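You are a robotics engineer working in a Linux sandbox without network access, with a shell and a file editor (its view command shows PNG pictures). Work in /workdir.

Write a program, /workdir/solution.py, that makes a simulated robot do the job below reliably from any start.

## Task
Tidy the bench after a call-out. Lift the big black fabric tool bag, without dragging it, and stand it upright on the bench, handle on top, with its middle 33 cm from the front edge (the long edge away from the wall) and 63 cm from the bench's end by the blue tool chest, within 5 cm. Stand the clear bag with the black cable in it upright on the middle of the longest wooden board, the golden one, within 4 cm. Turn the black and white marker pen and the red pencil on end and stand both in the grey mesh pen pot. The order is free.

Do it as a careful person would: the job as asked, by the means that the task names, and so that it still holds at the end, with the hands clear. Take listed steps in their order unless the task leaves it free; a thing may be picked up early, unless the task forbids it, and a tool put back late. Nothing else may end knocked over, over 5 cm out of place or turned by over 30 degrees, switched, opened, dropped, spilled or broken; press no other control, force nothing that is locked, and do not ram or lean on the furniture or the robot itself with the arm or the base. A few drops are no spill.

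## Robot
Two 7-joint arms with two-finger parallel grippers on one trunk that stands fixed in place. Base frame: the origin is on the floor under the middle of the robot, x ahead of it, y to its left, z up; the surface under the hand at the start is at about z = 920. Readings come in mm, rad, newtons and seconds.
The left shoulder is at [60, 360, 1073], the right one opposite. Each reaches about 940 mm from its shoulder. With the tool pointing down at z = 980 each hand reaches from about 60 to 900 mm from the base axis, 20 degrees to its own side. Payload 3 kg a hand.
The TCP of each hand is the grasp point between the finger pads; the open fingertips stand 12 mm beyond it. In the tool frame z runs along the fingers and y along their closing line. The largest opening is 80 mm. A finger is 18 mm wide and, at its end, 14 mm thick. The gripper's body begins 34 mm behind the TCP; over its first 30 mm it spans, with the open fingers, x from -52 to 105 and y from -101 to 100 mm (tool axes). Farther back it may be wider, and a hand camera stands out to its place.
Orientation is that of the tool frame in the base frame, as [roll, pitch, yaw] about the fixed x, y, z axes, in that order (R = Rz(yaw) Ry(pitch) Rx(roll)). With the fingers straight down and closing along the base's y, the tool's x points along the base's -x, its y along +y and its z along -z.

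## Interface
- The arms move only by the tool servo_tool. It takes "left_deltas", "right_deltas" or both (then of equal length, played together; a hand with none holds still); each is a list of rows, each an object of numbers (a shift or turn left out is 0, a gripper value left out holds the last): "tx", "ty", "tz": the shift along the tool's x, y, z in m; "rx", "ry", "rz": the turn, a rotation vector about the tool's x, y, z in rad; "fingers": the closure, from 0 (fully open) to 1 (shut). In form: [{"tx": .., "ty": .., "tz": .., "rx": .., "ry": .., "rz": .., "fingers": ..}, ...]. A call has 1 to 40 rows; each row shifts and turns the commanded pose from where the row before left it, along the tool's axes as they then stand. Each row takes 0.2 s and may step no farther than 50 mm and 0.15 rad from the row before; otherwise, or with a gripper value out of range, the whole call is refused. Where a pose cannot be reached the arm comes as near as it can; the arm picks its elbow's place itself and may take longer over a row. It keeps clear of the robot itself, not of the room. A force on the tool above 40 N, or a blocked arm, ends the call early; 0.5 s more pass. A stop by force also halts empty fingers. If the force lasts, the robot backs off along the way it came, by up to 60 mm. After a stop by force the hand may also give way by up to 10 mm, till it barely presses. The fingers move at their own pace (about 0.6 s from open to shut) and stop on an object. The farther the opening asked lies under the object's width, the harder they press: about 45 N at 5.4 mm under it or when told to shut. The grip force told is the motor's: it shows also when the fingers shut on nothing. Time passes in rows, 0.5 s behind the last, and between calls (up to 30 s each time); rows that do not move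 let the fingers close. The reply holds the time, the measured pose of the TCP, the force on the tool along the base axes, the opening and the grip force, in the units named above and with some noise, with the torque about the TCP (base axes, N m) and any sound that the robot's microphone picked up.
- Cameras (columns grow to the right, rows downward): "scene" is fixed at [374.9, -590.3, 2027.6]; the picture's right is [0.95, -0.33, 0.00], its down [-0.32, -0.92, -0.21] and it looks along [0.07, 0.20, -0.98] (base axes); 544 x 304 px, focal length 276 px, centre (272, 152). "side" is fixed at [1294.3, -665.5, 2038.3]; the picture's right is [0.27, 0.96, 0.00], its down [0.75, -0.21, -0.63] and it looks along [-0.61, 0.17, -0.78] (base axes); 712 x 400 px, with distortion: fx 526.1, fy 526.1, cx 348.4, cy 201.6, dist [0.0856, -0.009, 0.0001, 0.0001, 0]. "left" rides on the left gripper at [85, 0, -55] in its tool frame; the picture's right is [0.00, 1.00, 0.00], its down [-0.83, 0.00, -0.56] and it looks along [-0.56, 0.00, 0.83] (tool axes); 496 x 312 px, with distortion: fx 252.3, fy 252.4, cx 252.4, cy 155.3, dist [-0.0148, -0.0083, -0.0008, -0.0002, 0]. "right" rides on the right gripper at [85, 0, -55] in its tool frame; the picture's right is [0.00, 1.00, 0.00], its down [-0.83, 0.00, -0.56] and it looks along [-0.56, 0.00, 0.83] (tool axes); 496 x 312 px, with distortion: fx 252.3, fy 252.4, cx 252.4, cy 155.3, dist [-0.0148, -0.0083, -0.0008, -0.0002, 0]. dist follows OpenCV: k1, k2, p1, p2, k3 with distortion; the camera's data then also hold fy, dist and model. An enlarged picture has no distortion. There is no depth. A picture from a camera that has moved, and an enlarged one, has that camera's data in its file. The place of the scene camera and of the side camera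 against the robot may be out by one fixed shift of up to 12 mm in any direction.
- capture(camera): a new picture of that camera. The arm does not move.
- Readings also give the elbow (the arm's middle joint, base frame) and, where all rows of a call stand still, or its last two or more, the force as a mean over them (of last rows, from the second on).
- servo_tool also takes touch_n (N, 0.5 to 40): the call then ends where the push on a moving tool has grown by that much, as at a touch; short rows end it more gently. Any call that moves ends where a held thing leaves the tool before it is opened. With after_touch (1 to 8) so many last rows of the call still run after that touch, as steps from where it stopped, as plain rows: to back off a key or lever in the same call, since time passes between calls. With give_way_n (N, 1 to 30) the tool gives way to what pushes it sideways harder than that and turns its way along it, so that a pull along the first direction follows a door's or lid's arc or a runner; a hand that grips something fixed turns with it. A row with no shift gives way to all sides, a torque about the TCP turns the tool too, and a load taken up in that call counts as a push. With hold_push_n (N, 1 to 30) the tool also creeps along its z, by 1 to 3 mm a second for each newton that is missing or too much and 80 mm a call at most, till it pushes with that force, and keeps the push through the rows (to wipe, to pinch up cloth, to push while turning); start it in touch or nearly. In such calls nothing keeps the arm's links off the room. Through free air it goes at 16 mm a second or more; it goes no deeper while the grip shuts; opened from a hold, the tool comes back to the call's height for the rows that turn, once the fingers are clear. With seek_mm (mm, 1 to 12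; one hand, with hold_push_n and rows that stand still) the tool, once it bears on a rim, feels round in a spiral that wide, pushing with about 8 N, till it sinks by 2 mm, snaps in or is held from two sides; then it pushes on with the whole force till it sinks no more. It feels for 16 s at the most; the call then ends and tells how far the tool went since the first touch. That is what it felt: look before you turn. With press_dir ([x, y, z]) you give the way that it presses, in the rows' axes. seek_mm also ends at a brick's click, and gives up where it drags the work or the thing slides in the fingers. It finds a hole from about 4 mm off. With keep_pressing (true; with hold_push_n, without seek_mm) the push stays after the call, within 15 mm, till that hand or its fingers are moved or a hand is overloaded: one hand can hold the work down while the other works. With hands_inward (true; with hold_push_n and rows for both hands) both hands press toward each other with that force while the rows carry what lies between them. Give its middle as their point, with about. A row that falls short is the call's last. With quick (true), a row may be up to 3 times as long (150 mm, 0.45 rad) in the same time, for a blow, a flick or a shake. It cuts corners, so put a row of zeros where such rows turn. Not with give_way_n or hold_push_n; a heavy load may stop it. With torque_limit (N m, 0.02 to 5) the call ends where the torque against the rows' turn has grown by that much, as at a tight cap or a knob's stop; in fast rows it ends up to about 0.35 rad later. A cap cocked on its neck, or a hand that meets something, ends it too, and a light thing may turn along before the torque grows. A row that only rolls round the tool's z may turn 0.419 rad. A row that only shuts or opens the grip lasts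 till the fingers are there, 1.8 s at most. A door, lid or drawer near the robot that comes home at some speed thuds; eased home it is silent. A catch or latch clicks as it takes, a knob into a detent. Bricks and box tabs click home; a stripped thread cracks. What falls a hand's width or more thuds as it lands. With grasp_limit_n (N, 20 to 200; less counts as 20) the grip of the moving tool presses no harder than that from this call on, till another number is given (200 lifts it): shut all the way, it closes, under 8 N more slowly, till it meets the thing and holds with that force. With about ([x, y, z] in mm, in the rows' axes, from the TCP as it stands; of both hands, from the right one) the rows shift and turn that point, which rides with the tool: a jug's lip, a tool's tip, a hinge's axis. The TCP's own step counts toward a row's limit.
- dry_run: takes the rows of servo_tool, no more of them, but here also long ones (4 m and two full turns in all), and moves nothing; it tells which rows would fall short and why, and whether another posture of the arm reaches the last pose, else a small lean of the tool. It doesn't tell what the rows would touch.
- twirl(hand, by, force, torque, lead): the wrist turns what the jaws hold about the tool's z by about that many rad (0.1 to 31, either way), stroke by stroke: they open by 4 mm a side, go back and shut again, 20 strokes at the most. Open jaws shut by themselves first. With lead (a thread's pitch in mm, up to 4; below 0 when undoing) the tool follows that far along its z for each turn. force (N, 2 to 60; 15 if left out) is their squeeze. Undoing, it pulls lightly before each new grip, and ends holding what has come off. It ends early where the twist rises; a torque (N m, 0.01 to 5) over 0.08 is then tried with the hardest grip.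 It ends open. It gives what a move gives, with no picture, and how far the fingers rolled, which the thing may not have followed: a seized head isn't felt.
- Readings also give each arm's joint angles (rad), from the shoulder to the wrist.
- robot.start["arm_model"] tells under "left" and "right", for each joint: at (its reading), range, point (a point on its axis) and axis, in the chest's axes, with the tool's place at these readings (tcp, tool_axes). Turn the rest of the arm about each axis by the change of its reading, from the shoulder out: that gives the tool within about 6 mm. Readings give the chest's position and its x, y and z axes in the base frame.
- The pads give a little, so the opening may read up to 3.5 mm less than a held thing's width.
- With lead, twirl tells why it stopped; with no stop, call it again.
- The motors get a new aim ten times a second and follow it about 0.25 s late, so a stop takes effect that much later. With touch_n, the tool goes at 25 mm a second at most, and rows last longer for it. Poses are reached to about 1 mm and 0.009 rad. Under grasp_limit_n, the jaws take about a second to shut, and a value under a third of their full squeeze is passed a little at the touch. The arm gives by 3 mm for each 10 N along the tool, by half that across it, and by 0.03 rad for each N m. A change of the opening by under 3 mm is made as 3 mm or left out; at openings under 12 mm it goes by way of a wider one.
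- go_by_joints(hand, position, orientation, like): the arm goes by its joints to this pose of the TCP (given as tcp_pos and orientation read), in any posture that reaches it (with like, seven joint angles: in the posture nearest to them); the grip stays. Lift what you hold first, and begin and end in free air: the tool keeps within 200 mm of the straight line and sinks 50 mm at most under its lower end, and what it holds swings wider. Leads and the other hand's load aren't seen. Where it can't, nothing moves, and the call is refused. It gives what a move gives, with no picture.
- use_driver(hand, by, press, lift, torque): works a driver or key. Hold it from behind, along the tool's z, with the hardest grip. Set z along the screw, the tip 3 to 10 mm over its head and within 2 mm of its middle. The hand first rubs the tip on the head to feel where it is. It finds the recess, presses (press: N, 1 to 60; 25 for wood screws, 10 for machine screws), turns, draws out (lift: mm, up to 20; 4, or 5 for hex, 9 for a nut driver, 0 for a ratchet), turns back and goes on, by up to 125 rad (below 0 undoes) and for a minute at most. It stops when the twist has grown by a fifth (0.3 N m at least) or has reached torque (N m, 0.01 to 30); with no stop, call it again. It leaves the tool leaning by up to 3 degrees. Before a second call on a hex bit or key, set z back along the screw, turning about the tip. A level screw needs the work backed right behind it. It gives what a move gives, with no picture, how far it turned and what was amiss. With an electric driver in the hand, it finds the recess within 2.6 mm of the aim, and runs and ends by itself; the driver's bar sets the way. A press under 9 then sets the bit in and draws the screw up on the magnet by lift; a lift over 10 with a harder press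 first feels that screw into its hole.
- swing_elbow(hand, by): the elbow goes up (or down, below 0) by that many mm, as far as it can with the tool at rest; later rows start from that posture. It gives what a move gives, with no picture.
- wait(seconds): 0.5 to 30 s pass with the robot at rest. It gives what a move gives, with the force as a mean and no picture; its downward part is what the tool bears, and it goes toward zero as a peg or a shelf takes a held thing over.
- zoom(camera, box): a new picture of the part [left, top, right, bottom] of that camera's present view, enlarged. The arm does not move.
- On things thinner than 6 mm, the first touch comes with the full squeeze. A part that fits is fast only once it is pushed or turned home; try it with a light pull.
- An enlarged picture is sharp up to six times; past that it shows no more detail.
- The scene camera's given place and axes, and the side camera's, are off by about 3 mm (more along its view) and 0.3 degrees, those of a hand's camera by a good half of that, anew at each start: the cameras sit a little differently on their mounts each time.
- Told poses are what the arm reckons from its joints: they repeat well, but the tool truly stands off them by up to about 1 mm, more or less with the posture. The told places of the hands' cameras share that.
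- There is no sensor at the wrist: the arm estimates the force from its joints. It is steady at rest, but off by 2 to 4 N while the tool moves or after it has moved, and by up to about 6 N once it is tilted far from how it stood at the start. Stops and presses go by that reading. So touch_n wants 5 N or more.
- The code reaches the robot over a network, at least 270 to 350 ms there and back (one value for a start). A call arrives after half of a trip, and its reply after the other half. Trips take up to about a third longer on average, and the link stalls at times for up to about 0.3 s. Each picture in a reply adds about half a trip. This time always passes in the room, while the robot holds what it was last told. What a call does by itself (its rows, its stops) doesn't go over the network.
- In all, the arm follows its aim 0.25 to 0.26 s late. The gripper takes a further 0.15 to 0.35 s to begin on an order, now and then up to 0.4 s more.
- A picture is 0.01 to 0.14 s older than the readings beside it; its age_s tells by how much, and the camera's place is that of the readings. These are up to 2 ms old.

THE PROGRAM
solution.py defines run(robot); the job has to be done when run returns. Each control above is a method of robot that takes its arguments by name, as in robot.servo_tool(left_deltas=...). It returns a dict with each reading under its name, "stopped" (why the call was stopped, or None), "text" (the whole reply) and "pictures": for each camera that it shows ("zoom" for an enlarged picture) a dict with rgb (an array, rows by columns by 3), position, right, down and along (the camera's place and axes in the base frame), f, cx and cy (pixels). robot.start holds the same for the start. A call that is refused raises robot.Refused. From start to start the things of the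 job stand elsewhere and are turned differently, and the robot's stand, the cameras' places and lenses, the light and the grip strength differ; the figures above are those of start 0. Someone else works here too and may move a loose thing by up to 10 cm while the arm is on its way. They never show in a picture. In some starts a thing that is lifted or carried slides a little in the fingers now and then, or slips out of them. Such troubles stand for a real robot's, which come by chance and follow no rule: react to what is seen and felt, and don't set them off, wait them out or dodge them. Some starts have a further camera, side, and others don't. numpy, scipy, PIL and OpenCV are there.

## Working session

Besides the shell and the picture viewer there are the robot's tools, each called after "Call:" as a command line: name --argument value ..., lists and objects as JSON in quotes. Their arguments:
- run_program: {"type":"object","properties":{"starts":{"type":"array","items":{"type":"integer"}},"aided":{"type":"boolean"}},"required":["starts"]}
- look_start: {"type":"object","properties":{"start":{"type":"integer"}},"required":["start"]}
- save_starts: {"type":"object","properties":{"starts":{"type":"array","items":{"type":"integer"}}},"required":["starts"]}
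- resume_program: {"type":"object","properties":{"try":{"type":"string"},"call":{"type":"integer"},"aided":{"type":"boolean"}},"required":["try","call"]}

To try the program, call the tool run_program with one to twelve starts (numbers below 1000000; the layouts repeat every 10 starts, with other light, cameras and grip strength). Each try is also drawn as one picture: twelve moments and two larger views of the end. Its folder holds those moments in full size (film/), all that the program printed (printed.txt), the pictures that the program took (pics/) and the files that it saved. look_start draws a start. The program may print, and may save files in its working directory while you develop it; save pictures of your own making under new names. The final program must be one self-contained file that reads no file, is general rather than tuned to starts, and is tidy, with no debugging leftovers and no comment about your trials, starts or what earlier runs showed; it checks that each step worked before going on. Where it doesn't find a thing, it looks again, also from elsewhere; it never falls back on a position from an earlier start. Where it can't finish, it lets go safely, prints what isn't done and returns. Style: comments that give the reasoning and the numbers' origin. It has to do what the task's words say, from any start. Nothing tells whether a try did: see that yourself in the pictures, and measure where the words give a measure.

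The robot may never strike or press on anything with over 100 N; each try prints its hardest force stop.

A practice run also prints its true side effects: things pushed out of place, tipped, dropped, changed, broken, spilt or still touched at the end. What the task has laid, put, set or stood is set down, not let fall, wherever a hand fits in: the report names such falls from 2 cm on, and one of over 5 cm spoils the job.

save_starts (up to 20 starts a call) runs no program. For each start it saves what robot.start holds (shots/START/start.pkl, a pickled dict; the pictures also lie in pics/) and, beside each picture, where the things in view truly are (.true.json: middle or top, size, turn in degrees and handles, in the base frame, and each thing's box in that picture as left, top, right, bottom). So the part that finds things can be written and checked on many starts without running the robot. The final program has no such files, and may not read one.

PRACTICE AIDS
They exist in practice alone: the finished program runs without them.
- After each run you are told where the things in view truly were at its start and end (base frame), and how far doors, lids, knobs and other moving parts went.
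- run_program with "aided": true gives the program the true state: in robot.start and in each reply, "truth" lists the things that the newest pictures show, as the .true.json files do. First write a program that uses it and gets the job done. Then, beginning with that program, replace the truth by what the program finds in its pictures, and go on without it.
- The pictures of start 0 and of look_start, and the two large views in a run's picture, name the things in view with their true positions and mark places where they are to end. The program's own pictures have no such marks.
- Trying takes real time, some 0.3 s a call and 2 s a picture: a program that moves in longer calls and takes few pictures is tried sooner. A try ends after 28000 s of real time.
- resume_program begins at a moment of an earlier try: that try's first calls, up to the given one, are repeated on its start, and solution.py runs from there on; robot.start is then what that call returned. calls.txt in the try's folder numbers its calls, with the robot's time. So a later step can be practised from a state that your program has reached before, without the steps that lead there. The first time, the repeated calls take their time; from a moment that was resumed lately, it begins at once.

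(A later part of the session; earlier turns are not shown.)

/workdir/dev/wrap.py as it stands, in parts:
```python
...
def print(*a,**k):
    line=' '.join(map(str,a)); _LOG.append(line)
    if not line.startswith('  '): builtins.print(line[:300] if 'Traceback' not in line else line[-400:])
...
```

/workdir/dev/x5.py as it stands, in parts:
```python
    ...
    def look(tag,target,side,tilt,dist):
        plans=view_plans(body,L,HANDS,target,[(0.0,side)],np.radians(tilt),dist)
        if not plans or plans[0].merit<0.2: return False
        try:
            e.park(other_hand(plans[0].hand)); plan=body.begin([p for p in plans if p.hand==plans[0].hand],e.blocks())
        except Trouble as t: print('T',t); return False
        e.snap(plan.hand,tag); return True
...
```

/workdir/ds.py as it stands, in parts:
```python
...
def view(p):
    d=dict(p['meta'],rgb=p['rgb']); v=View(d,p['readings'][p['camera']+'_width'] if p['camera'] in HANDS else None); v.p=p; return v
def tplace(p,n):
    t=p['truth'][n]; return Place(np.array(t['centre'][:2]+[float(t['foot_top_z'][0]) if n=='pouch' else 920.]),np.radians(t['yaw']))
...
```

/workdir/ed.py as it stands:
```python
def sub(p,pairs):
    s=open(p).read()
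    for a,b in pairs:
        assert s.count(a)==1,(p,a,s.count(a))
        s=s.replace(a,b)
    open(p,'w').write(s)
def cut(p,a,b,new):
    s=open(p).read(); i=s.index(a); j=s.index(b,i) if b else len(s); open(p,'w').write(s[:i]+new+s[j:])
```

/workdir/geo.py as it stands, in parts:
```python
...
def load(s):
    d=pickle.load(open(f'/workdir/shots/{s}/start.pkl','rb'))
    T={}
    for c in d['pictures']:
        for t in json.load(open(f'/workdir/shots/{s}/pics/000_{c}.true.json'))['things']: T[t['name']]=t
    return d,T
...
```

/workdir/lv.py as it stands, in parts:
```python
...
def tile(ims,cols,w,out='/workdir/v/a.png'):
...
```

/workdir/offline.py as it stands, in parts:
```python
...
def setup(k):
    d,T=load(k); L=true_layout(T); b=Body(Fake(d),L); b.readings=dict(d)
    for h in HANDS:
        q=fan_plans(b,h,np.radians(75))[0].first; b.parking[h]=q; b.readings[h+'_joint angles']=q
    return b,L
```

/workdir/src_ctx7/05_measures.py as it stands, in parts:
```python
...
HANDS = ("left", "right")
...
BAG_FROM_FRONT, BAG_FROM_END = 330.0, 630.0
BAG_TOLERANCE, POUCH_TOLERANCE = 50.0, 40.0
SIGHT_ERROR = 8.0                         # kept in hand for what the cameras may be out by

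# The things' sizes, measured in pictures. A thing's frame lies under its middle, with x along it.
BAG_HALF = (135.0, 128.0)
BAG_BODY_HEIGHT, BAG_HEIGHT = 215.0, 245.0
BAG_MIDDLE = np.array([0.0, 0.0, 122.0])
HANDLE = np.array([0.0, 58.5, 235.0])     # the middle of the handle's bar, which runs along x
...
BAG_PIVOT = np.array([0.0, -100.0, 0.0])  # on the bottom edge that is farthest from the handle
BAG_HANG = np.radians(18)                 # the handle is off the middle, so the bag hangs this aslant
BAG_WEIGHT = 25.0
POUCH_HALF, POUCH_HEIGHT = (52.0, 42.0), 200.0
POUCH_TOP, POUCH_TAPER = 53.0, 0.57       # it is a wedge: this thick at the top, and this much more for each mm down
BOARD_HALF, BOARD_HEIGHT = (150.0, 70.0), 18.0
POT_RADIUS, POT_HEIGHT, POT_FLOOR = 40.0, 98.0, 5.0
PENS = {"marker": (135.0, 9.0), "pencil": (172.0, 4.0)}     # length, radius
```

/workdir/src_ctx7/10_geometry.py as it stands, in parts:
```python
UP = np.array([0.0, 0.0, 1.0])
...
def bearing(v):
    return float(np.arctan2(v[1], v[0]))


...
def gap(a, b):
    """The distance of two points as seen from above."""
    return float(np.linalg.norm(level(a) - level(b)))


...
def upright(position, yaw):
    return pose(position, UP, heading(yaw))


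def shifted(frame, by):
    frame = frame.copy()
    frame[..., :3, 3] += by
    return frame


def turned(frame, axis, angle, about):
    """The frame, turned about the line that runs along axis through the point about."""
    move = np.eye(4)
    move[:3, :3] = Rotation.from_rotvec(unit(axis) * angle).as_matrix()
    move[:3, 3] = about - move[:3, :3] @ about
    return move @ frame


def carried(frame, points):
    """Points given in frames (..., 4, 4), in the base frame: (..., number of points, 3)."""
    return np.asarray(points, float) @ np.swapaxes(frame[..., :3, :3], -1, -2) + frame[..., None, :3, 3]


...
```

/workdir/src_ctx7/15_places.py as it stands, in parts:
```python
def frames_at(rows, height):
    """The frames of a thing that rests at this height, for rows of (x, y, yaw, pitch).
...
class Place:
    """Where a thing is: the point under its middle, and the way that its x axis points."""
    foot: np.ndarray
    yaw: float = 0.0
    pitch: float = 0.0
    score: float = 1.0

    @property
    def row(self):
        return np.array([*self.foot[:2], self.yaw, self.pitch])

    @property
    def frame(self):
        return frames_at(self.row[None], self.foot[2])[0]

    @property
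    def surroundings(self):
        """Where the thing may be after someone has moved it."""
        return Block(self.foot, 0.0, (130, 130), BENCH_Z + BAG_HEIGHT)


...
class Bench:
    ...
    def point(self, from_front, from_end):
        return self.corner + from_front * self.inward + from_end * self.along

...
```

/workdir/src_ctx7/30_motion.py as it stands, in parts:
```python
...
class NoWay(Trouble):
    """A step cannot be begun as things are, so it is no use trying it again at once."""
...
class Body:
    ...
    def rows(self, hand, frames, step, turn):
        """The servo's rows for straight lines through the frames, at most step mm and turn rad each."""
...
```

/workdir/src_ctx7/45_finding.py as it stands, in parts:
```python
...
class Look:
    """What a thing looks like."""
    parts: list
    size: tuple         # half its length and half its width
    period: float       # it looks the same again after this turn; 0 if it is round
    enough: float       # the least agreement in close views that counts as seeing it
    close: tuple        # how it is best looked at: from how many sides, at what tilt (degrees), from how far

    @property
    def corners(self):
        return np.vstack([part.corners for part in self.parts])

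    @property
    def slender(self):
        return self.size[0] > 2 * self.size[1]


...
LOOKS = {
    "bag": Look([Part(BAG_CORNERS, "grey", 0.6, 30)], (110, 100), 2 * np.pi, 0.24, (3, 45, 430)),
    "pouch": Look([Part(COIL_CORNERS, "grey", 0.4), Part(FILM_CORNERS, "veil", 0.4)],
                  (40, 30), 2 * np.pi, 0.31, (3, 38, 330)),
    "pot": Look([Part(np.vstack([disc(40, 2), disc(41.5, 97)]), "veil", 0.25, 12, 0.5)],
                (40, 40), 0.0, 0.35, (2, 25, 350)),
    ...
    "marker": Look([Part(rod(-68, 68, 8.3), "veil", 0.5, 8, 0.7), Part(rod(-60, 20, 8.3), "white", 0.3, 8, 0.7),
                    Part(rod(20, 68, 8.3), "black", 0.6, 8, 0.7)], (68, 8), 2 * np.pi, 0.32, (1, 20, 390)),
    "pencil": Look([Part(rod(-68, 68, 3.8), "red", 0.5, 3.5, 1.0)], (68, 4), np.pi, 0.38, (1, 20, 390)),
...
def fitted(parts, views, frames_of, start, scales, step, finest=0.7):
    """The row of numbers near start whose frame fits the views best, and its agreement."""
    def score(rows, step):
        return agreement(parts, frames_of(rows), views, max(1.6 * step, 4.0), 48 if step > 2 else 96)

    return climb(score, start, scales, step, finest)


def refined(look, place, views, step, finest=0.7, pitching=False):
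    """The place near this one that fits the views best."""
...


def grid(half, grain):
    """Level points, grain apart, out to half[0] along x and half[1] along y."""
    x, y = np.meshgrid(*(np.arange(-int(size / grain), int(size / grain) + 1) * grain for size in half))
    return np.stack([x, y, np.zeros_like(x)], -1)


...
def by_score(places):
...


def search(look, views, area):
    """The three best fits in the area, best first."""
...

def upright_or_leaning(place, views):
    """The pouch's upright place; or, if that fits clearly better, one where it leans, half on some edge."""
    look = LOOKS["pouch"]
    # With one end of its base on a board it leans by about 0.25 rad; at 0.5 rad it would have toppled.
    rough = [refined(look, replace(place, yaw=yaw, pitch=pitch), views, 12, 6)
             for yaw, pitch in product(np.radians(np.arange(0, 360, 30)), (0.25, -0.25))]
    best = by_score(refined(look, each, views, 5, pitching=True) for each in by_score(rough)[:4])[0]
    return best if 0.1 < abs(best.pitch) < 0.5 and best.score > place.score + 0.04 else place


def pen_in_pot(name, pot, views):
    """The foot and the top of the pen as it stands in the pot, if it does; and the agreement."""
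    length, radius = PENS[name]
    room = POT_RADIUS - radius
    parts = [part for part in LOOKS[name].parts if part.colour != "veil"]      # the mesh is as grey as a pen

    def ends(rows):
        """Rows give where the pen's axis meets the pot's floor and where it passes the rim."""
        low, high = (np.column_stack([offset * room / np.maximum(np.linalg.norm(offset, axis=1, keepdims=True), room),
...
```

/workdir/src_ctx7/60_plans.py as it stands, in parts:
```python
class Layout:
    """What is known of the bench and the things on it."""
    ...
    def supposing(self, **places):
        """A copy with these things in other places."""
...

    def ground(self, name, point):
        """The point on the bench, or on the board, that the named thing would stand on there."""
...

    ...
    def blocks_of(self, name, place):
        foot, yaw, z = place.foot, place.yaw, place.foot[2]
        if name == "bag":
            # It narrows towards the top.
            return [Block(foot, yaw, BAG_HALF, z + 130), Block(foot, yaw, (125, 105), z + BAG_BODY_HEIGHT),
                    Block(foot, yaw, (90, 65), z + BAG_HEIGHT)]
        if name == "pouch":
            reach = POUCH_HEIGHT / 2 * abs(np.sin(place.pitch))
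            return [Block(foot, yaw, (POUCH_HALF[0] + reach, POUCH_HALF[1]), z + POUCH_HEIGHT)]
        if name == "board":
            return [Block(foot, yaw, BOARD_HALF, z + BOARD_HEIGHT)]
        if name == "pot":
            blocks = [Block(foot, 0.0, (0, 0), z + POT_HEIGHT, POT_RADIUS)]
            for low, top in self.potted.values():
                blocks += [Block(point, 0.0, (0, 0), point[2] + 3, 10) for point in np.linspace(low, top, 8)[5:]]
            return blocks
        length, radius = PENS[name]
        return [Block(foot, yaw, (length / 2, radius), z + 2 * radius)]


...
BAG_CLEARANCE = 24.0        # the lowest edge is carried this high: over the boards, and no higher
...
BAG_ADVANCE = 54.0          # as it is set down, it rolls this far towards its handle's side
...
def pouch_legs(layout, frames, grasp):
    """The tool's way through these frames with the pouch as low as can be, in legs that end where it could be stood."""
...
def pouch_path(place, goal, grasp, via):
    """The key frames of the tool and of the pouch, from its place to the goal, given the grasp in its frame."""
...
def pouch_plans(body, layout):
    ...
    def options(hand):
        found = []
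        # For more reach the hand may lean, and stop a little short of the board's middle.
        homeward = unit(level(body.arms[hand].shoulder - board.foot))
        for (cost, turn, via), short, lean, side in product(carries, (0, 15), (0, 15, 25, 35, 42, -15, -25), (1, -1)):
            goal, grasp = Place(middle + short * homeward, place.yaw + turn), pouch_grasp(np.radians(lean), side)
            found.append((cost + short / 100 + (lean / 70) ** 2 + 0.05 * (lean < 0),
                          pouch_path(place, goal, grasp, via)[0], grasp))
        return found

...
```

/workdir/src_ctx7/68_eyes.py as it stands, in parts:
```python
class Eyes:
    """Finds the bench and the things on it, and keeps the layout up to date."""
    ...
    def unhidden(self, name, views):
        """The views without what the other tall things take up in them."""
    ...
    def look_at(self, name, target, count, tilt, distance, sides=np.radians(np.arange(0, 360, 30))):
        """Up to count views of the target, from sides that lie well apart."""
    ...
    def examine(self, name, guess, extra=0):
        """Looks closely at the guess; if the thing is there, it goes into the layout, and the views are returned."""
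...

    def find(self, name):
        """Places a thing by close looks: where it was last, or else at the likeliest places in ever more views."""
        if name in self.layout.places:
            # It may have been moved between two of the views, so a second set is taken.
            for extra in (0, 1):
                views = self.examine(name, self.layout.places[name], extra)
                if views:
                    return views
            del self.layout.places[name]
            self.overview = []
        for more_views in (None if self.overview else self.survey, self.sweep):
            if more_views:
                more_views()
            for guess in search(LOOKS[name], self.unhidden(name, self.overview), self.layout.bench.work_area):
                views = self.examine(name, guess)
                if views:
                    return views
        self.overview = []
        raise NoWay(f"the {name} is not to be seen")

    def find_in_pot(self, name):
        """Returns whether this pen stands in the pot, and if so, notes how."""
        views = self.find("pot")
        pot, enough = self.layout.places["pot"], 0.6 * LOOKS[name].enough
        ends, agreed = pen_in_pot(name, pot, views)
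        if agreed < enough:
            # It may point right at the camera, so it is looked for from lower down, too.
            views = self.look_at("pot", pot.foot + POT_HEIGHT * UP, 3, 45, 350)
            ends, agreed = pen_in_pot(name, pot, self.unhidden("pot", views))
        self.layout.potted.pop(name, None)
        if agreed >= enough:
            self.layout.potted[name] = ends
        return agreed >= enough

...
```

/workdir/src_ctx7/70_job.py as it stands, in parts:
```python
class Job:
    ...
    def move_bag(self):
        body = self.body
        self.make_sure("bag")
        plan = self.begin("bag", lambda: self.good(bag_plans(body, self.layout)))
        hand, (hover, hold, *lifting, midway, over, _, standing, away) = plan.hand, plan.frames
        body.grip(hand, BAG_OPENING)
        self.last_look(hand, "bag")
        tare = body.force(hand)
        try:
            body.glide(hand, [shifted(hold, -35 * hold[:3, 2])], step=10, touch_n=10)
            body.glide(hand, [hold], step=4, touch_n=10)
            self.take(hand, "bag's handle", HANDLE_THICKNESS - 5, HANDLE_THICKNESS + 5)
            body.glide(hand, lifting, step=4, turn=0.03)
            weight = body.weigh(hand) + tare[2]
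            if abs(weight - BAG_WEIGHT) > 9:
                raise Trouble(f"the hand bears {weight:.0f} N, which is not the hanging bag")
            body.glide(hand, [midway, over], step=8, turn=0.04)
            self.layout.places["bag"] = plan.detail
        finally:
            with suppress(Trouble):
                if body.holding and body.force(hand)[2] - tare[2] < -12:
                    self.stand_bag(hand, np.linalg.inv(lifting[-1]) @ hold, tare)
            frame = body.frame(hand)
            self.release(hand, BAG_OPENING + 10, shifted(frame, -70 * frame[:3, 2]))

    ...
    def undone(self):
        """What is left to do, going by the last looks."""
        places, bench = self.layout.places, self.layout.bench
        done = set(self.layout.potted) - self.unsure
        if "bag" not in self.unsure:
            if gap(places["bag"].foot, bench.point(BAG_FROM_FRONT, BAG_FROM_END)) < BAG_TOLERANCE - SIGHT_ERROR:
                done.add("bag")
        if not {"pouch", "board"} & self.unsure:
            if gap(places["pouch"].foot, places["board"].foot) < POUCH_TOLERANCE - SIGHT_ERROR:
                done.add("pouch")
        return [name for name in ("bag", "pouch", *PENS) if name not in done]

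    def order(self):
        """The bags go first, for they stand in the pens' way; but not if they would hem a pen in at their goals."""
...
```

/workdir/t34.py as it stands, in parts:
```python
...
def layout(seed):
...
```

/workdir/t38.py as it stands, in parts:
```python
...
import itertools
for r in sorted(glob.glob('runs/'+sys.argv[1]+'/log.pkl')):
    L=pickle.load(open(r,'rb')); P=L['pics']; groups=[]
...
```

```bash
cd /workdir; cat runs/031_start51/full.txt | cut -c1-200 | sed -n 18,60p; echo =====; cat runs/031_start59/full.txt | cut -c1-200 | sed -n 9,50p; echo ====; grep -A12 'take pencil' runs/031_start50/full.txt | cut -c1-200 | head -24
```

```text
  c111 examine board guess[0,-1,-0° s0.63] -> ok [0,-1,-0° s0.60] n=2
  c121 examine pouch guess[2,-1,-1° s1.00] -> ok [2,-0,0° s0.54] n=3
  c129 begin marker right 35.0 merit 0.98 t=354
  c131 glance marker [-1,2,0° s0.67]
  c133 glance marker [-2,3,0° s0.65]
  c135 take marker right w=19.1 F=40.8
  c139 begin marker right  merit 0.99 t=382
  c140 glance pot [-0,0,0° s0.73]
  ~ call 142 servo_tool: marker moved [  -1.   -1. -146.] to [444.0, 100.0, 995.0] yaw 24.0->180.0 tilt 92 hand dist 149 t=388.3
  ! call 142 servo_tool stopped: stopped in row 10 (right hand): the held thing left the tool; the commanded pose is now the measured one
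  ~ call 143 servo_tool: marker moved [-18.  -7.  -5.] to [426.0, 93.0, 990.0] yaw 180.0->-161.0 tilt 107 hand dist 155 t=389.8
Trouble: it has slipped out of the fingers
  c151 examine pot guess[-0,0,0° s0.73] -> ok [0,1,0° s0.86] n=2
  c153 examine marker guess[20,-24,151° s1.00] -> NO [101,-36,-40° s0.01] n=0
  c158 examine marker guess[20,-24,151° s1.00] -> NO [104,-40,-39° s0.02] n=0
  c172 survey
  c176 examine marker guess[-577,-533,-114° s0.17] -> NO [-674,-492,12° s0.18] n=0
  c178 examine marker guess[-798,-759,109° s0.13] -> ok [-808,-635,69° s0.32] n=1
Trouble: no way to handle the marker was found
  c187 begin pencil right 22.0 merit 0.41 t=510
  c189 glance pencil [7,1,-1° s0.70]
  c191 glance pencil [8,1,-1° s0.74]
  c193 take pencil right w=5.8 F=41.3
  c198 begin pencil right  merit 0.98 t=535
  c199 glance pot [1,1,0° s0.67]
  c202 glance pot [none]
  c207 begin pencil right  merit 0.98 t=555
  c208 glance pot [3,1,0° s0.67]
  ~ call 213 servo_tool: pencil moved [ -7.   6. -14.] to [431.0, 108.0, 995.0] yaw -25.0->-24.0 tilt 63 hand dist 67 t=572.9
  c221 examine pot guess[3,1,0° s0.67] -> ok [3,0,0° s0.79] n=2
  pen_in_pot pencil s0.68 err [ 1. -0. -2.] true off 18
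  c233 examine bag guess[2,-1,-0° s0.38] -> ok [1,-0,1° s0.37] n=3
  c238 examine board guess[0,-1,-0° s0.60] -> ok [0,-1,-0° s0.60] n=2
  c248 examine pouch guess[2,-0,0° s0.54] -> ok [2,0,0° s0.47] n=3
  c251 examine marker guess[-861,-561,64° s0.32] -> NO [-861,-566,71° s0.23] n=0
  c253 examine marker guess[-861,-561,64° s0.32] -> NO [-860,-563,69° s0.23] n=0
  c270 survey
  c274 examine marker guess[-624,-478,-114° s0.17] -> NO [-729,-431,7° s0.16] n=0
  c276 examine marker guess[-880,-606,-83° s0.17] -> NO [-864,-573,68° s0.26] n=0
  c282 examine marker guess[-201,508,176° s0.14] -> NO [-291,555,-8° s0.20] n=0
  c304 sweep
  c307 examine marker guess[-873,-610,-96° s0.34] -> NO [-862,-570,69° s0.26] n=0
  c315 examine marker guess[-309,556,-40° s0.17] -> NO [-324,557,163° s0.15] n=0
=====
  c57 begin bag left  merit 0.97 t=204
  c59 glance bag [-0,-1,-1° s0.39]
  c62 take bag's handle left w=11.8 F=20.3
  ~ call 63 servo_tool: bag moved [-46.   4.   0.] to [462.0, 131.0, 1042.0] yaw 87.0->87.0 tilt 0 hand dist 165 t=217.9
  ! call 63 servo_tool stopped: stopped in row 18 (left hand): the held thing left the tool; the commanded pose is now the measured one
Trouble: it has slipped out of the fingers
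  c75 examine bag guess[-2,-46,0° s0.42] -> ok [-1,0,0° s0.43] n=3
  c78 begin bag left  merit 0.99 t=246
  c80 glance bag [-1,-2,-1° s0.37]
  c83 take bag's handle left w=12.6 F=20.9
  c115 examine bag guess[-1,0,1° s1.00] -> ok [0,-0,1° s0.39] n=3
  c121 begin pouch right  merit 1.03 t=335
  c122 glance pouch [1,3,-1° s0.35]
  c124 glance pouch [1,3,0° s0.40]
  c126 take pouch right w=72.5 F=21.1
  ~ call 135 servo_tool: pouch moved [11. 16. -9.] to [785.0, -48.0, 1038.0] yaw -175.0->-167.0 tilt 0 hand dist 91 t=366.0
  ! call 135 servo_tool stopped: stopped in row 3 (right hand): the held thing left the tool; the commanded pose is now the measured one
Trouble: it has slipped out of the fingers
  c144 examine board guess[-0,-0,-0° s0.61] -> ok [1,-2,-0° s0.58] n=2
  c156 examine pouch guess[7,-0,1° s1.00] -> ok [2,0,2° s0.51] n=3
  ! refused go_by_joints it found no way there; nothing moved {'hand': 'left', 'position': [245.22125998742752, -218.03917485196268, 1085.9920124583607], 'like': [1.1901463151052234, -0.02805881001301
  ! refused go_by_joints it found no way there; nothing moved {'hand': 'left', 'position': [245.22125998742752, -218.03917485196268, 1085.9920124583607], 'like': [1.1901463151052234, -0.02805881001301
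  ! refused go_by_joints it found no way there; nothing moved {'hand': 'left', 'position': [245.22125998742752, -218.03917485196268, 1085.9920124583607], 'like': [1.1901463151052234, -0.02805881001301
  c164 dry run: NO left hand would fall short: row 2, 3, 4, 5 (row 2: the arm would meet the other arm; short by 78.0 mm and 0.0 rad; no clear posture reaches the last pose from here; it does with the
  c172 begin marker right 45.0 merit 0.54 t=450
  c174 glance marker [4,4,-3° s0.46]
  ~ call 175 servo_tool: marker moved [ 49. -59.   0.] to [324.0, -313.0, 929.0] yaw 134.0->135.0 tilt 0 hand dist 54 t=461.4
  c176 glance marker [-0,7,-2° s0.42]
Trouble: the marker is no longer where it was seen
  c185 examine pot guess[3,1,0° s0.84] -> ok [1,5,0° s0.84] n=2
  c187 examine marker guess[80,-3,-4° s0.46] -> ok [-2,6,-1° s0.52] n=1
  c190 begin marker right 35.0 merit 0.98 t=496
  c192 glance marker [2,6,-1° s0.54]
  c194 glance marker [2,3,-2° s0.57]
  c196 take marker right w=16.3 F=21.3
  c200 begin marker right  merit 0.99 t=525
  c201 glance pot [0,4,0° s0.70]
  c204 glance pot [-0,3,0° s0.54]
  ~ call 207 servo_tool: marker moved [11. -8. -3.] to [425.0, -158.0, 989.0] yaw 131.0->138.0 tilt 68 hand dist 50 t=542.5
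  c215 examine pot guess[0,4,0° s0.70] -> ok [-1,4,0° s0.79] n=2
  pen_in_pot marker s0.41 err [-9. -3. -0.] true off 16
  c220 begin pencil right 35.0 merit 0.93 t=570
====
  c166 take pencil right w=6.0 F=22.2
  ! posture differs [-0.77 -0.09 -0.07  1.73 -0.01  1.5   0.2 ] [-0.726, -0.316, -0.08, 2.26, 0.126, 1.669, 0.278]
  ~ call 168 go_by_joints: pencil moved [  22.  -37. -150.] to [290.0, -532.0, 924.0] yaw -63.0->-65.0 tilt 54 hand dist 202 t=428.9
  ! call 168 go_by_joints stopped: stopped (right hand): the held thing left the tool; the commanded pose is now the measured one
  ! call 168 text: ['heard: thud']
Trouble: it has slipped out of the fingers
  c177 examine pot guess[-1,7,0° s0.47] -> ok [0,2,0° s0.46] n=2
  c179 examine pencil guess[14,4,1° s1.00] -> ok [8,2,0° s0.65] n=1
  c183 begin pencil right 35.0 merit 0.90 t=456
  c185 glance pencil [5,3,0° s0.80]
  c187 glance pencil [5,3,-0° s0.82]
  c189 take pencil right w=5.5 F=22.7
  c193 begin pencil right  merit 0.87 t=478
  c194 glance pot [-1,6,0° s0.45]
  c197 glance pot [2,2,0° s0.39]
  ~ call 200 servo_tool: pencil moved [ -6. -17. -12.] to [510.0, -773.0, 997.0] yaw -57.0->-58.0 tilt 90 hand dist 79 t=494.3
  c210 examine pot guess[-1,6,0° s0.45] -> ok [-1,6,0° s0.48] n=2
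  pen_in_pot pencil s0.79 err [3. 3. 3.] true off 18
  c219 examine bag guess[-3,-2,1° s0.34] -> ok [-3,-1,0° s0.34] n=3
  c225 examine board guess[-4,3,0° s0.60] -> ok [-5,2,0° s0.58] n=2
  c233 examine pouch guess[-5,-3,1° s0.50] -> ok [-5,-2,2° s0.49] n=3
  c238 examine pot guess[-1,6,0° s0.48] -> ok [-1,6,0° s0.49] n=2
  pen_in_pot marker s0.49 err [-1.  6.  1.] true off 18
  c243 examine pot guess[-1,6,0° s0.49] -> ok [-3,6,0° s0.52] n=2
```

```bash
cd /workdir; cat > stat.py <<'E'
import glob,re,collections,numpy as np
T=collections.defaultdict(list);F=collections.defaultdict(list)
for r in sorted(glob.glob('runs/0[1-3]*/full.txt')):
    if int(r[5:8])<17: continue
    for l in open(r):
        m=re.search(r'examine (\w+) guess.*-> (ok|NO) \[(-?\d+),(-?\d+),(-?\d+)° s(-?[\d.]+)',l)
        if m:
            (T if np.hypot(int(m[3]),int(m[4]))<25 else F)[m[1]].append((float(m[6]),r[5:-9]))
        m=re.search(r'pen_in_pot (\w+) s(-?[\d.]+).*true off (\d+)',l)
        if m: (T if int(m[3])<40 else F)['potted '+m[1]].append((float(m[2]),r[5:-9]))
for k in T: print(k,len(T[k]),'true low',sorted(T[k])[:6],'\n    false high',len(F[k]),sorted(F[k])[::-1][:5])
E
mv stat.py scorestat.py; python scorestat.py; sed -n 60,100p runs/031_start51/full.txt | cut -c1-160
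```

```text
bag 165 true low [(0.29, '031_start57'), (0.3, '021_start42'), (0.3, '031_start57'), (0.3, '031_start57'), (0.3, '031_start57'), (0.3, '031_start57')] 
    false high 0 []
pouch 162 true low [(0.12, '017_start9'), (0.14, '017_start9'), (0.28, '017_start33'), (0.29, '017_start33'), (0.31, '017_start33'), (0.32, '017_start33')] 
    false high 74 [(0.27, '017_start9'), (0.26, '017_start9'), (0.25, '017_start9'), (0.25, '017_start9'), (0.24, '021_start46')]
pot 296 true low [(0.46, '031_start50'), (0.47, '031_start50'), (0.48, '031_start50'), (0.49, '031_start50'), (0.49, '031_start57'), (0.5, '017_start30')] 
    false high 0 []
board 157 true low [(0.45, '021_start46'), (0.47, '019_start5'), (0.48, '021_start5'), (0.5, '017_start3'), (0.5, '017_start3'), (0.51, '031_start55')] 
    false high 15 [(0.47, '021_start46'), (0.46, '021_start46'), (0.46, '021_start46'), (0.37, '021_start46'), (0.35, '021_start46')]
marker 75 true low [(0.41, '017_start9'), (0.41, '019_start9'), (0.41, '020_start9'), (0.41, '031_start59'), (0.42, '017_start9'), (0.42, '017_start9')] 
    false high 37 [(0.47, '017_start3'), (0.32, '031_start51'), (0.3, '021_start46'), (0.26, '031_start51'), (0.26, '031_start51')]
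pencil 69 true low [(0.49, '019_start0'), (0.51, '017_start30'), (0.56, '021_start40'), (0.56, '021_start40'), (0.6, '020_start1'), (0.6, '031_start54')] 
    false high 0 []
potted marker 106 true low [(0.15, '021_start5'), (0.15, '031_start59'), (0.16, '019_start5'), (0.16, '031_start55'), (0.17, '019_start5'), (0.17, '031_start59')] 
    false high 0 []
potted pencil 100 true low [(0.26, '017_start21'), (0.28, '021_start41'), (0.33, '019_start21'), (0.33, '021_start14'), (0.37, '017_start21'), (0.38, '020_start1')] 
    false high 2 [(0.06, '021_start33'), (0.03, '021_start33')]
  c315 examine marker guess[-309,556,-40° s0.17] -> NO [-324,557,163° s0.15] n=0
  c317 examine marker guess[-199,511,177° s0.16] -> NO [-309,555,-40° s0.16] n=0
  c321 examine pot guess[3,0,0° s0.79] -> ok [2,2,0° s0.78] n=2
  pen_in_pot marker s0.34 err [ 9. -5. -7.] true off 21
  c325 examine pot guess[2,2,0° s0.78] -> ok [2,1,0° s0.77] n=2
  pen_in_pot pencil s0.65 err [-0.  0. -2.] true off 17
All is done.
```

```bash
cd /workdir; grep -n "pitch\|frames_at\|\.row\b\|BAG_PIVOT\|BAG_MIDDLE\|Look(" src/*.py dev/hooks.py | cut -c1-190; cat ed.py
```

```text
src/05_measures.py:18:BAG_MIDDLE = np.array([0.0, 0.0, 122.0])
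src/05_measures.py:21:BAG_PIVOT = np.array([0.0, -100.0, 0.0])  # on the bottom edge that is farthest from the handle
src/15_places.py:1:def frames_at(rows, height):
src/15_places.py:2:    """The frames of a thing that rests at this height, for rows of (x, y, yaw, pitch).
src/15_places.py:4:    Only the pouch is ever pitched: it then stands on a short side of its base.
src/15_places.py:18:    pitch: float = 0.0
src/15_places.py:23:        return np.array([*self.foot[:2], self.yaw, self.pitch])
src/15_places.py:27:        return frames_at(self.row[None], self.foot[2])[0]
src/45_finding.py:44:    "bag": Look([Part(BAG_CORNERS, "grey", 0.6, 30)], (110, 100), 2 * np.pi, 0.24, (3, 45, 430)),
src/45_finding.py:45:    "pouch": Look([Part(COIL_CORNERS, "grey", 0.4), Part(FILM_CORNERS, "veil", 0.4)],
src/45_finding.py:47:    "pot": Look([Part(np.vstack([disc(40, 2), disc(41.5, 97)]), "veil", 0.25, 12, 0.5)],
src/45_finding.py:49:    "board": Look([Part(BOARD_CORNERS, "gold", 0.1, 30)], BOARD_HALF, np.pi, 0.4, (2, 25, 480)),
src/45_finding.py:50:    "marker": Look([Part(rod(-68, 68, 8.3), "veil", 0.5, 8, 0.7), Part(rod(-60, 20, 8.3), "white", 0.3, 8, 0.7),
src/45_finding.py:52:    "pencil": Look([Part(rod(-68, 68, 3.8), "red", 0.5, 3.5, 1.0)], (68, 4), np.pi, 0.38, (1, 20, 390)),
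src/45_finding.py:79:def refined(look, place, views, step, finest=0.7, pitching=False):
src/45_finding.py:82:    (x, y, yaw, pitch), score = fitted(look.parts, views, lambda rows: frames_at(rows, place.foot[2]),
src/45_finding.py:83:                                       place.row, (1, 1, turn, pitching / 100), step, finest)
src/45_finding.py:84:    return Place(np.array([x, y, place.foot[2]]), yaw, pitch, score)
src/45_finding.py:167:    rough = [refined(look, replace(place, yaw=yaw, pitch=pitch), views, 12, 6)
src/45_finding.py:168:             for yaw, pitch in product(np.radians(np.arange(0, 360, 30)), (0.25, -0.25))]
src/45_finding.py:169:    best = by_score(refined(look, each, views, 5, pitching=True) for each in by_score(rough)[:4])[0]
src/45_finding.py:170:    return best if 0.1 < abs(best.pitch) < 0.5 and best.score > place.score + 0.04 else place
src/60_plans.py:46:            reach = POUCH_HEIGHT / 2 * abs(np.sin(place.pitch))
src/60_plans.py:95:    tipping = [turned(np.eye(4), [1, 0, 0], angle, BAG_MIDDLE) for angle in np.linspace(0, BAG_HANG, 4)]
src/60_plans.py:96:    tipping = [shifted(tip, -carried(tip, [BAG_PIVOT])[0, 2] * UP) for tip in tipping]
def sub(p,pairs):
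    s=open(p).read()
    for a,b in pairs:
        assert s.count(a)==1,(p,a,s.count(a))
        s=s.replace(a,b)
    open(p,'w').write(s)
def cut(p,a,b,new):
    s=open(p).read(); i=s.index(a); j=s.index(b,i) if b else len(s); open(p,'w').write(s[:i]+new+s[j:])
```

```bash
cd /workdir; cat > e1.py <<'E'
from ed import *
sub('src/05_measures.py',[
("""# The things' sizes, measured in pictures. A thing's frame lies under its middle, with x along it.
""","""# The things' sizes, measured in pictures. A thing's frame lies under its middle, with x along it.
# A stance is half the length and half the width of what it stands on, and the height of its middle.
"""),
("BAG_MIDDLE = np.array([0.0, 0.0, 122.0])\n","BAG_STANCE = (125.0, 100.0, 122.0)\n"),
("BAG_PIVOT = np.array([0.0, -100.0, 0.0])  # on the bottom edge that is farthest from the handle\n",""),
("POUCH_HALF, POUCH_HEIGHT = (52.0, 42.0), 200.0\n","POUCH_HALF, POUCH_HEIGHT = (52.0, 42.0), 200.0\nPOUCH_STANCE = (52.0, 30.0, 100.0)\n"),
])
cut('src/15_places.py','def frames_at','    @property\n    def surroundings','''def frames_at(rows, height, stance):
    """The frames of a thing whose base touches this height, for rows of (x, y, yaw, pitch, roll)."""
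    frames = np.tile(np.eye(4), (len(rows), 1, 1))
    frames[:, :3, :3] = Rotation.from_euler("ZYX", rows[:, 2:]).as_matrix()
    middles = np.column_stack([rows[:, :2], height + np.abs(frames[:, 2, :3]) @ stance])
    frames[:, :3, 3] = middles - stance[2] * frames[:, :3, 2]
    return frames


@dataclass
class Place:
    """Where a thing is: the point under its middle, and the way that its x axis points."""
    foot: np.ndarray
    yaw: float = 0.0
    tilt: tuple = (0.0, 0.0)        # the pitch and roll of a thing that leans, half on something else
    stance: tuple = (0.0, 0.0, 0.0)
    score: float = 1.0

    @property
    def row(self):
        return np.array([*self.foot[:2], self.yaw, *self.tilt])

    @property
    def frame(self):
        return frames_at(self.row[None], self.foot[2], self.stance)[0]

''')
sub('src/45_finding.py',[
("""    close: tuple        # how it is best looked at: from how many sides, at what tilt (degrees), from how far
""","""    close: tuple        # how it is best looked at: from how many sides, at what tilt (degrees), from how far
    stance: tuple = (0.0, 0.0, 0.0)
    leans: tuple = ()   # the pitches and rolls that it has with one side of its base on a board
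"""),
("""2 * np.pi, 0.24, (3, 45, 430)),""","""2 * np.pi, 0.24, (3, 45, 430),
                BAG_STANCE, ((0.08, 0), (-0.08, 0), (0, 0.09), (0, -0.09))),"""),
("""2 * np.pi, 0.31, (3, 38, 330)),""","""2 * np.pi, 0.31, (3, 38, 330), POUCH_STANCE, ((0.25, 0), (-0.25, 0))),"""),
("(68, 8), 2 * np.pi, 0.32,","(68, 8), 2 * np.pi, 0.36,"),
])
cut('src/45_finding.py','def refined','def grid','''def refined(look, place, views, step, finest=0.7, tilting=False):
    """The place near this one that fits the views best."""
    turn = bool(look.period) / max(look.size[0], 40)
    tips = np.any(look.leans, axis=0) / look.stance[2] if tilting else (0, 0)
    row, score = fitted(look.parts, views, lambda rows: frames_at(rows, place.foot[2], look.stance),
                        place.row, (1, 1, turn, *tips), step, finest)
    return Place(np.append(row[:2], place.foot[2]), row[2], tuple(row[3:]), look.stance, score)


''')
cut('src/45_finding.py','def upright_or_leaning','def pen_in_pot','''def upright_or_leaning(look, place, views):
    """A thing's upright place; or, if that fits clearly better, one where it leans, half on some edge."""
    rough = [refined(look, replace(place, yaw=place.yaw + turn, tilt=lean), views, 12, 6)
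             for turn, lean in product(np.radians(np.arange(0, 360, 30)), look.leans)]
    best = by_score(refined(look, each, views, 5, tilting=True) for each in by_score(rough)[:4])[0]
    likely = 0.4 < np.linalg.norm(best.tilt) / np.max(look.leans) < 2
    return best if likely and best.score > place.score + 0.04 else place


''')
sub('src/60_plans.py',[
("np.sin(place.pitch)","np.sin(place.tilt[0])"),
("""    tipping = [turned(np.eye(4), [1, 0, 0], angle, BAG_MIDDLE) for angle in np.linspace(0, BAG_HANG, 4)]
    tipping = [shifted(tip, -carried(tip, [BAG_PIVOT])[0, 2] * UP) for tip in tipping]
    hanging = shifted(tipping[-1], BAG_CLEARANCE * UP)
    landing = Place(goal.foot - BAG_ADVANCE * goal.frame[:3, 1], goal.yaw)
    midway = upright((place.foot + landing.foot) / 2 + detour, (place.yaw + goal.yaw) / 2)
    bag = ([place.frame @ tip for tip in tipping] + [frame @ hanging for frame in (place.frame, midway, landing.frame)]
           + [landing.frame @ tipping[-1], goal.frame])
""","""    def hanging(foot, yaw):
        return Place(foot, yaw, (0.0, BAG_HANG), BAG_STANCE)

    tipped, landing = hanging(place.foot, place.yaw), hanging(goal.foot - BAG_ADVANCE * goal.frame[:3, 1], goal.yaw)
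    midway = hanging((place.foot + landing.foot) / 2 + detour, (place.yaw + goal.yaw) / 2)
    bag = [*frames_at(np.linspace(place.row, tipped.row, 4), place.foot[2], BAG_STANCE),
           *(shifted(each.frame, BAG_CLEARANCE * UP) for each in (tipped, midway, landing)), landing.frame, goal.frame]
"""),
])
sub('src/68_eyes.py',[
("""            if name == "pouch":
                fit = upright_or_leaning(fit, views)
""","""            if look.leans:
                fit = upright_or_leaning(look, fit, views)
"""),
])
sub('src/70_job.py',[
("np.linalg.inv(lifting[-1]) @ hold","np.linalg.inv(over) @ standing"),
])
E
python e1.py; cat > t42.py <<'E'
"""tilt fit on bags"""
from ds import *
for r in sorted(glob.glob('runs/'+sys.argv[1]+'/log.pkl')):
    L=pickle.load(open(r,'rb')); P=L['pics']; groups=[]
    for i,p in enumerate(P):
        if p['tag']=='examine bag' and p['camera'] in HANDS:
            if groups and groups[-1][-1][0]==i-1 and len(groups[-1])<3: groups[-1].append((i,p))
            else: groups.append([(i,p)])
    out=[]
    for g in groups[:int(sys.argv[2])]:
        ps=[dict(p,rgb=cv2.imdecode(p['png'],1)) for _,p in g]; t=ps[-1]['truth']['bag']
        lay=Layout()
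        for n in ('pouch','pot'): lay.places[n]=tplace(ps[-1],n)
        e=Eyes.__new__(Eyes); e.layout=lay
        vs=e.unhidden('bag',[view(p) for p in ps]); look=LOOKS['bag']
        tp=tplace(ps[-1],'bag')
        f=search(look,vs,tp.surroundings)
        if not f: out.append('none'); continue
        f=f[0]; t0=time.time()
        rough = [refined(look, replace(f, yaw=f.yaw + turn, tilt=lean), vs, 12, 6) for turn, lean in product(np.radians(np.arange(0, 360, 30)), look.leans)]
        b = by_score(refined(look, each, vs, 5, tilting=True) for each in by_score(rough)[:4])[0]
        tt=Place(tp.foot,tp.yaw,(0,np.radians(t['tilt'])),BAG_STANCE)
        he=lambda p:(np.linalg.inv(tt.frame)@p.frame@np.append(HANDLE,1))[:3]-HANDLE
        out.append(f"t{t['tilt']} n{len(vs)} {f.score:.2f}/{b.score:.2f} {np.degrees(b.tilt).round(1)} h{he(f).round()}/{he(b).round()} {time.time()-t0:.0f}s")
    print(r[5:-8],'\n   '.join(out),flush=True)
E
(python t42.py '031_start57' 14 > o1.txt &  python t42.py '031_start5[0-5]' 2 > o2.txt; wait); cat o1.txt o2.txt
```

```text
031_start57 t0 n3 0.37/0.37 [0.  0.2] h[-0. -1.  0.]/[-0. -2.  0.] 1s
   t5 n3 0.29/0.38 [0.  5.7] h[ -5.  19. -15.]/[-1. -2.  2.] 2s
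   t5 n3 0.30/0.41 [0.  4.6] h[ -1.  16. -14.]/[-0.  2. -1.] 1s
   t5 n3 0.32/0.43 [-0.3  4.6] h[ -1.  16. -14.]/[-2. -0. -0.] 1s
   t5 n3 0.30/0.40 [-0.3  5.5] h[ -1.  16. -14.]/[-3. -2.  2.] 1s
   t5 n3 0.30/0.40 [0.  5.5] h[ -2.  17. -14.]/[-2. -1.  1.] 1s
   t5 n3 0.31/0.43 [-0.6  4.9] h[ -2.  15. -14.]/[-2. -1.  1.] 1s
   t5 n3 0.30/0.40 [0.  5.5] h[ -4.  16. -14.]/[-2. -1.  1.] 1s
   t5 n3 0.31/0.43 [-0.3  4.9] h[ -1.  16. -14.]/[-1. -1.  0.] 1s
   t5 n3 0.30/0.40 [-0.3  5.5] h[ -7.  18. -15.]/[-3. -1.  2.] 2s
   t5 n3 0.31/0.43 [-0.3  4.9] h[ -1.  16. -14.]/[-1. -1.  0.] 1s
   t5 n3 0.31/0.42 [-0.4  4.7] h[ -1.  16. -14.]/[-2. -1.  0.] 1s
   t5 n3 0.30/0.40 [-0.3  5.5] h[ -2.  16. -14.]/[-3. -1.  2.] 1s
   t5 n3 0.30/0.40 [0.  5.5] h[ -6.  18. -15.]/[-2. -1.  1.] 1s
031_start50 t0 n3 0.36/0.37 [-0.4  0.9] h[-5. -1.  0.]/[-5. -5.  3.] 2s
   t0 n3 0.34/0.35 [0.  1.3] h[-4. -2.  0.]/[-3. -6.  4.] 2s
031_start51 t0 n3 0.38/0.39 [0.  0.5] h[3. 0. 0.]/[ 3. -2.  1.] 1s
   t0 n3 0.38/0.38 [0.  0.5] h[ 2. -0.  0.]/[ 3. -2.  1.] 1s
031_start52 t0 n3 0.43/0.43 [0.  0.2] h[ 3. -1.  0.]/[ 2. -2.  0.] 2s
   t0 n3 0.39/0.39 [0.  0.8] h[ 1. -0.  0.]/[ 1. -2.  2.] 2s
031_start53 t0 n3 0.38/0.38 [-0.1  0. ] h[ 1. -1.  0.]/[ 0. -1.  0.] 2s
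   t0 n3 0.36/0.36 [ 0.  -0.2] h[ 2. -1.  0.]/[ 2. -0.  0.] 2s
031_start54 t0 n3 0.35/0.35 [0.  0.2] h[ 2. -1.  0.]/[ 2. -2.  0.] 1s
   t0 n3 0.35/0.35 [0.  0.2] h[2. 0. 0.]/[ 2. -1.  0.] 1s
031_start55 t0 n3 0.35/0.34 [ 0.  -0.1] h[-0.  0.  0.]/[-0.  1.  0.] 1s
   t0 n3 0.35/0.35 [-0.2  0. ] h[ 1. -3.  0.]/[ 1. -3.  0.] 1s
```

```bash
cd /workdir; cat > e2.py <<'E'
from ed import *
sub('src/60_plans.py',[
("""            found.append((cost + short / 100 + (lean / 70) ** 2 + 0.05 * (lean < 0),
                          pouch_path(place, goal, grasp, via)[0], grasp))
""","""            hover, near, *rest = pouch_path(place, goal, grasp, via)[0]
            cost += short / 100 + (lean / 70) ** 2 + 0.05 * (lean < 0)
            found.append((cost, [hover, near, *rest], grasp))
            if lean > 15:
                # Where the arm cannot get above the pouch, it is looked at along the fingers' way in.
                found.append((cost + 0.2, [shifted(near, -70 * near[:3, 2]), near, *rest], grasp))
"""),
])
cut('src/68_eyes.py','    def find(self, name):','    def find_in_pot','''    def find_again(self, name):
        """Looks closely where a thing was last; if it is not there, it is struck from the layout."""
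        if name not in self.layout.places:
            return None
        # It may have been moved between two of the views, so a second set is taken.
        for extra in (0, 1):
            views = self.examine(name, self.layout.places[name], extra)
            if views:
                return views
        del self.layout.places[name]
        self.overview = []
        return None

    def find_anywhere(self, name):
        """Looks closely at the likeliest places, in ever more views of the bench."""
        for more_views in (None if self.overview else self.survey, self.sweep):
            if more_views:
                more_views()
            for guess in search(LOOKS[name], self.unhidden(name, self.overview), self.layout.bench.work_area):
                views = self.examine(name, guess)
                if views:
                    return views
        self.overview = []
        raise NoWay(f"the {name} is not to be seen")

''')
E
python e2.py; sed -n '/def find_in_pot/,/def glance/p' src/68_eyes.py; grep -n "self.find(\|eyes.find" src/*.py
cat > t43.py <<'E'
"""pouch re-plans from points on its way"""
from offline import *
rng=np.random.default_rng(int(sys.argv[1]))
for k in range(int(sys.argv[1]),10,2):
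    b,L=setup(k); be=L.bench; L.places['bag']=Place(be.point(314,646),bearing(be.inward))
    p0=max(pouch_plans(b,L),key=lambda p:p.merit); g=p0.detail
    legs=pouch_legs(L,list(p0.frames[3:6]),g); out=[]
    for leg in legs[:-1]:
        f=leg[-1]@np.linalg.inv(g); ft=L.ground('pouch',f[:3,3]+np.append(rng.normal(0,5,2),0))
        if gap(ft,L.places['board'].foot)<32: continue
        L2=L.supposing(pouch=Place(ft,bearing(f[:3,0])+rng.normal(0,.12)))
        ps=pouch_plans(b,L2); 
        if not ps: out.append(f'{ft[2]-920:.0f}:NONE'); continue
        p=max(ps,key=lambda p:p.merit); out.append(f"{ft[2]-920:.0f}:{p.merit:.2f}{'*' if np.allclose(p.frames[0][:3,:3],p.frames[1][:3,:3]) else ''}")
    print(k,p0.hand,f"{p0.merit:.2f}",*out,flush=True)
E
(timeout 550 python t43.py 0 > o1.txt & timeout 550 python t43.py 1 > o2.txt; wait); cat o1.txt o2.txt
```

```text
    def find_in_pot(self, name):
        """Returns whether this pen stands in the pot, and if so, notes how."""
        views = self.find("pot")
        pot, enough = self.layout.places["pot"], 0.6 * LOOKS[name].enough
        ends, agreed = pen_in_pot(name, pot, views)
        if agreed < enough:
            # It may point right at the camera, so it is looked for from lower down, too.
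            views = self.look_at("pot", pot.foot + POT_HEIGHT * UP, 3, 45, 350)
            ends, agreed = pen_in_pot(name, pot, self.unhidden("pot", views))
        self.layout.potted.pop(name, None)
        if agreed >= enough:
            self.layout.potted[name] = ends
        return agreed >= enough

    def locate(self, name):
        """Brings a thing's entry in the layout up to date. A pen may lie on the bench or stand in the pot."""
        if name in self.layout.potted and self.find_in_pot(name):
            return
        try:
            self.find(name)
        except NoWay:
            if name not in PENS or not self.find_in_pot(name):
                raise

    def glance(self, hand, name):
src/68_eyes.py:117:        views = self.find("pot")
src/68_eyes.py:134:            self.find(name)
src/70_job.py:329:            if not self.attempt(self.eyes.find_bench):
0 right 1.11 0:1.11 0:1.12 18:1.05 18:1.03 18:1.04
2 left 1.00 0:1.02 0:1.03 0:1.02 0:1.02 0:1.00 0:1.04 0:1.03 0:1.05
4 left 0.97 0:0.94 0:0.97 0:0.97 18:1.00 18:0.97 18:0.92 18:0.89
6 left 0.94 0:0.83 0:0.95 0:0.96 0:0.96 18:0.77*
8 right 0.46 0:0.50 0:0.51 0:0.46 0:0.44 0:0.39 0:0.45 0:0.51 0:0.49 0:0.50 0:0.44 18:0.45*
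1 left 0.93 0:0.92 18:0.37* 18:0.37* 18:0.63*
3 left 0.76 0:0.67 18:0.98 18:0.80*
5 right 0.88 0:0.88 0:0.89 0:0.91 0:0.92 0:0.92 0:0.92 0:0.92 18:0.76*
7 right 1.07 0:1.03 0:1.08 0:1.05 0:1.06 0:1.08 0:1.08 18:1.05
9 right 1.02 0:1.03 0:1.02 18:1.06 18:1.06 18:1.04 18:1.02 18:1.01
```

```bash
cd /workdir; cat > e3.py <<'E'
from ed import *
cut('src/68_eyes.py','    def find_in_pot','    def glance','''    def find_in_pot(self, name):
        """Returns whether this pen stands in the pot, and if so, notes how."""
        views = self.find_again("pot") or self.find_anywhere("pot")
        pot = self.layout.places["pot"]
        ends, agreed = pen_in_pot(name, pot, views)
        if agreed < ENOUGH_IN_POT:
            # It may point right at the camera, so it is looked for from lower down, too.
            views = self.look_at("pot", pot.foot + POT_HEIGHT * UP, 3, 45, 350)
            ends, agreed = pen_in_pot(name, pot, self.unhidden("pot", views))
        self.layout.potted.pop(name, None)
        if agreed >= ENOUGH_IN_POT:
            self.layout.potted[name] = ends
        return agreed >= ENOUGH_IN_POT

    def locate(self, name):
        """Brings a thing's entry in the layout up to date. A pen may lie on the bench or stand in the pot."""
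        if name in self.layout.potted:
            found = self.find_in_pot(name)
        else:
            # Once things have moved, a pen that is missing may well have slipped into the pot.
            found = self.find_again(name) or (name in PENS and not self.overview and self.find_in_pot(name))
        if not found:
            self.find_anywhere(name)

''')
sub('src/45_finding.py',[
("""2 * np.pi, 0.38, (1, 20, 390)),
}
""" if False else """np.pi, 0.38, (1, 20, 390)),
}
""","""np.pi, 0.38, (1, 20, 390)),
}
ENOUGH_IN_POT = 0.2     # less is asked of a pen in the pot, where the mesh hides half of it
"""),
])
sub('src/70_job.py',[
("""        places, bench = self.layout.places, self.layout.bench
        done = set(self.layout.potted) - self.unsure
        if "bag" not in self.unsure:
            if gap(places["bag"].foot, bench.point(BAG_FROM_FRONT, BAG_FROM_END)) < BAG_TOLERANCE - SIGHT_ERROR:
                done.add("bag")
        if not {"pouch", "board"} & self.unsure:
            if gap(places["pouch"].foot, places["board"].foot) < POUCH_TOLERANCE - SIGHT_ERROR:
                done.add("pouch")
""","""        places, bench = self.layout.places, self.layout.bench

        def stands(name, goal, tolerance):
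            return gap(places[name].foot, goal) < tolerance - SIGHT_ERROR and not any(places[name].tilt)

        done = set(self.layout.potted) - self.unsure
        if "bag" not in self.unsure and stands("bag", bench.point(BAG_FROM_FRONT, BAG_FROM_END), BAG_TOLERANCE):
            done.add("bag")
        if not {"pouch", "board"} & self.unsure and stands("pouch", places["board"].foot, POUCH_TOLERANCE):
            done.add("pouch")
"""),
])
E
python e3.py; cat > t44.py <<'E'
"""pen_in_pot scores when absent"""
from ds import *
res={}
for r in sorted(glob.glob('runs/'+sys.argv[1]+'/log.pkl')):
    L=pickle.load(open(r,'rb')); P=L['pics']; groups=[]
    for i,p in enumerate(P):
        if p['tag']=='examine pot' and p['camera'] in HANDS:
            if groups and groups[-1][-1][0]==i-1 and len(groups[-1])<2: groups[-1].append((i,p))
            else: groups.append([(i,p)])
    for g in groups:
        ps=[dict(p,rgb=cv2.imdecode(p['png'],1)) for _,p in g]; T=ps[-1]['truth']; pot=tplace(ps[-1],'pot')
        inside={n:gap(T[n]['centre'],pot.foot)<35 and T[n]['centre'][2]<1010 for n in PENS}
        for n in PENS:
            if not inside[n]:
                s=pen_in_pot(n,pot,[view(p) for p in ps])[1]; res.setdefault((n,'other in' if any(inside.values()) else 'empty'),[]).append(round(s,2))
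for k,v in res.items(): print(k,len(v),sorted(v)[::-1][:8])
E
(timeout 550 python t44.py '031_*' > o1.txt & timeout 550 python t44.py '0[12][19]_*' > o2.txt; wait); cat o1.txt o2.txt; grep -h -B1 -A1 'pen_in_pot marker s0.1' runs/0[23]1_*/full.txt runs/019_*/full.txt | grep pen_in_pot | cut -c1-70 | head -30
```

```text
('marker', 'empty') 12 [0.14, 0.11, 0.11, 0.1, 0.1, 0.09, 0.09, 0.08]
('pencil', 'empty') 12 [0.2, 0.11, 0.04, 0.04, 0.03, 0.02, 0.02, 0.02]
('pencil', 'other in') 12 [0.17, 0.17, 0.08, 0.08, 0.07, 0.07, 0.06, 0.06]
('marker', 'empty') 26 [0.12, 0.12, 0.1, 0.1, 0.1, 0.1, 0.1, 0.09]
('pencil', 'empty') 26 [0.19, 0.11, 0.1, 0.04, 0.03, 0.03, 0.03, 0.03]
('pencil', 'other in') 32 [0.18, 0.15, 0.11, 0.1, 0.09, 0.08, 0.08, 0.08]
  pen_in_pot marker s0.15 err [-3. -1. -1.] true off 16
  pen_in_pot marker s0.21 err [-10.  -0.  -0.] true off 16
  pen_in_pot marker s0.16 err [-10.  -8.  -0.] true off 18
  pen_in_pot marker s0.25 err [-2. -1. -2.] true off 18
  pen_in_pot marker s0.17 err [-18.  17.  -7.] true off 17
  pen_in_pot marker s0.15 err [-17.  17.  -7.] true off 17
  pen_in_pot marker s0.18 err [-16.  15.  -7.] true off 14
  pen_in_pot marker s0.28 err [-7. -0.  1.] true off 14
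  pen_in_pot marker s0.17 err [-12. -12.   0.] true off 14
  pen_in_pot marker s0.16 err [-7. -0. -0.] true off 15
```

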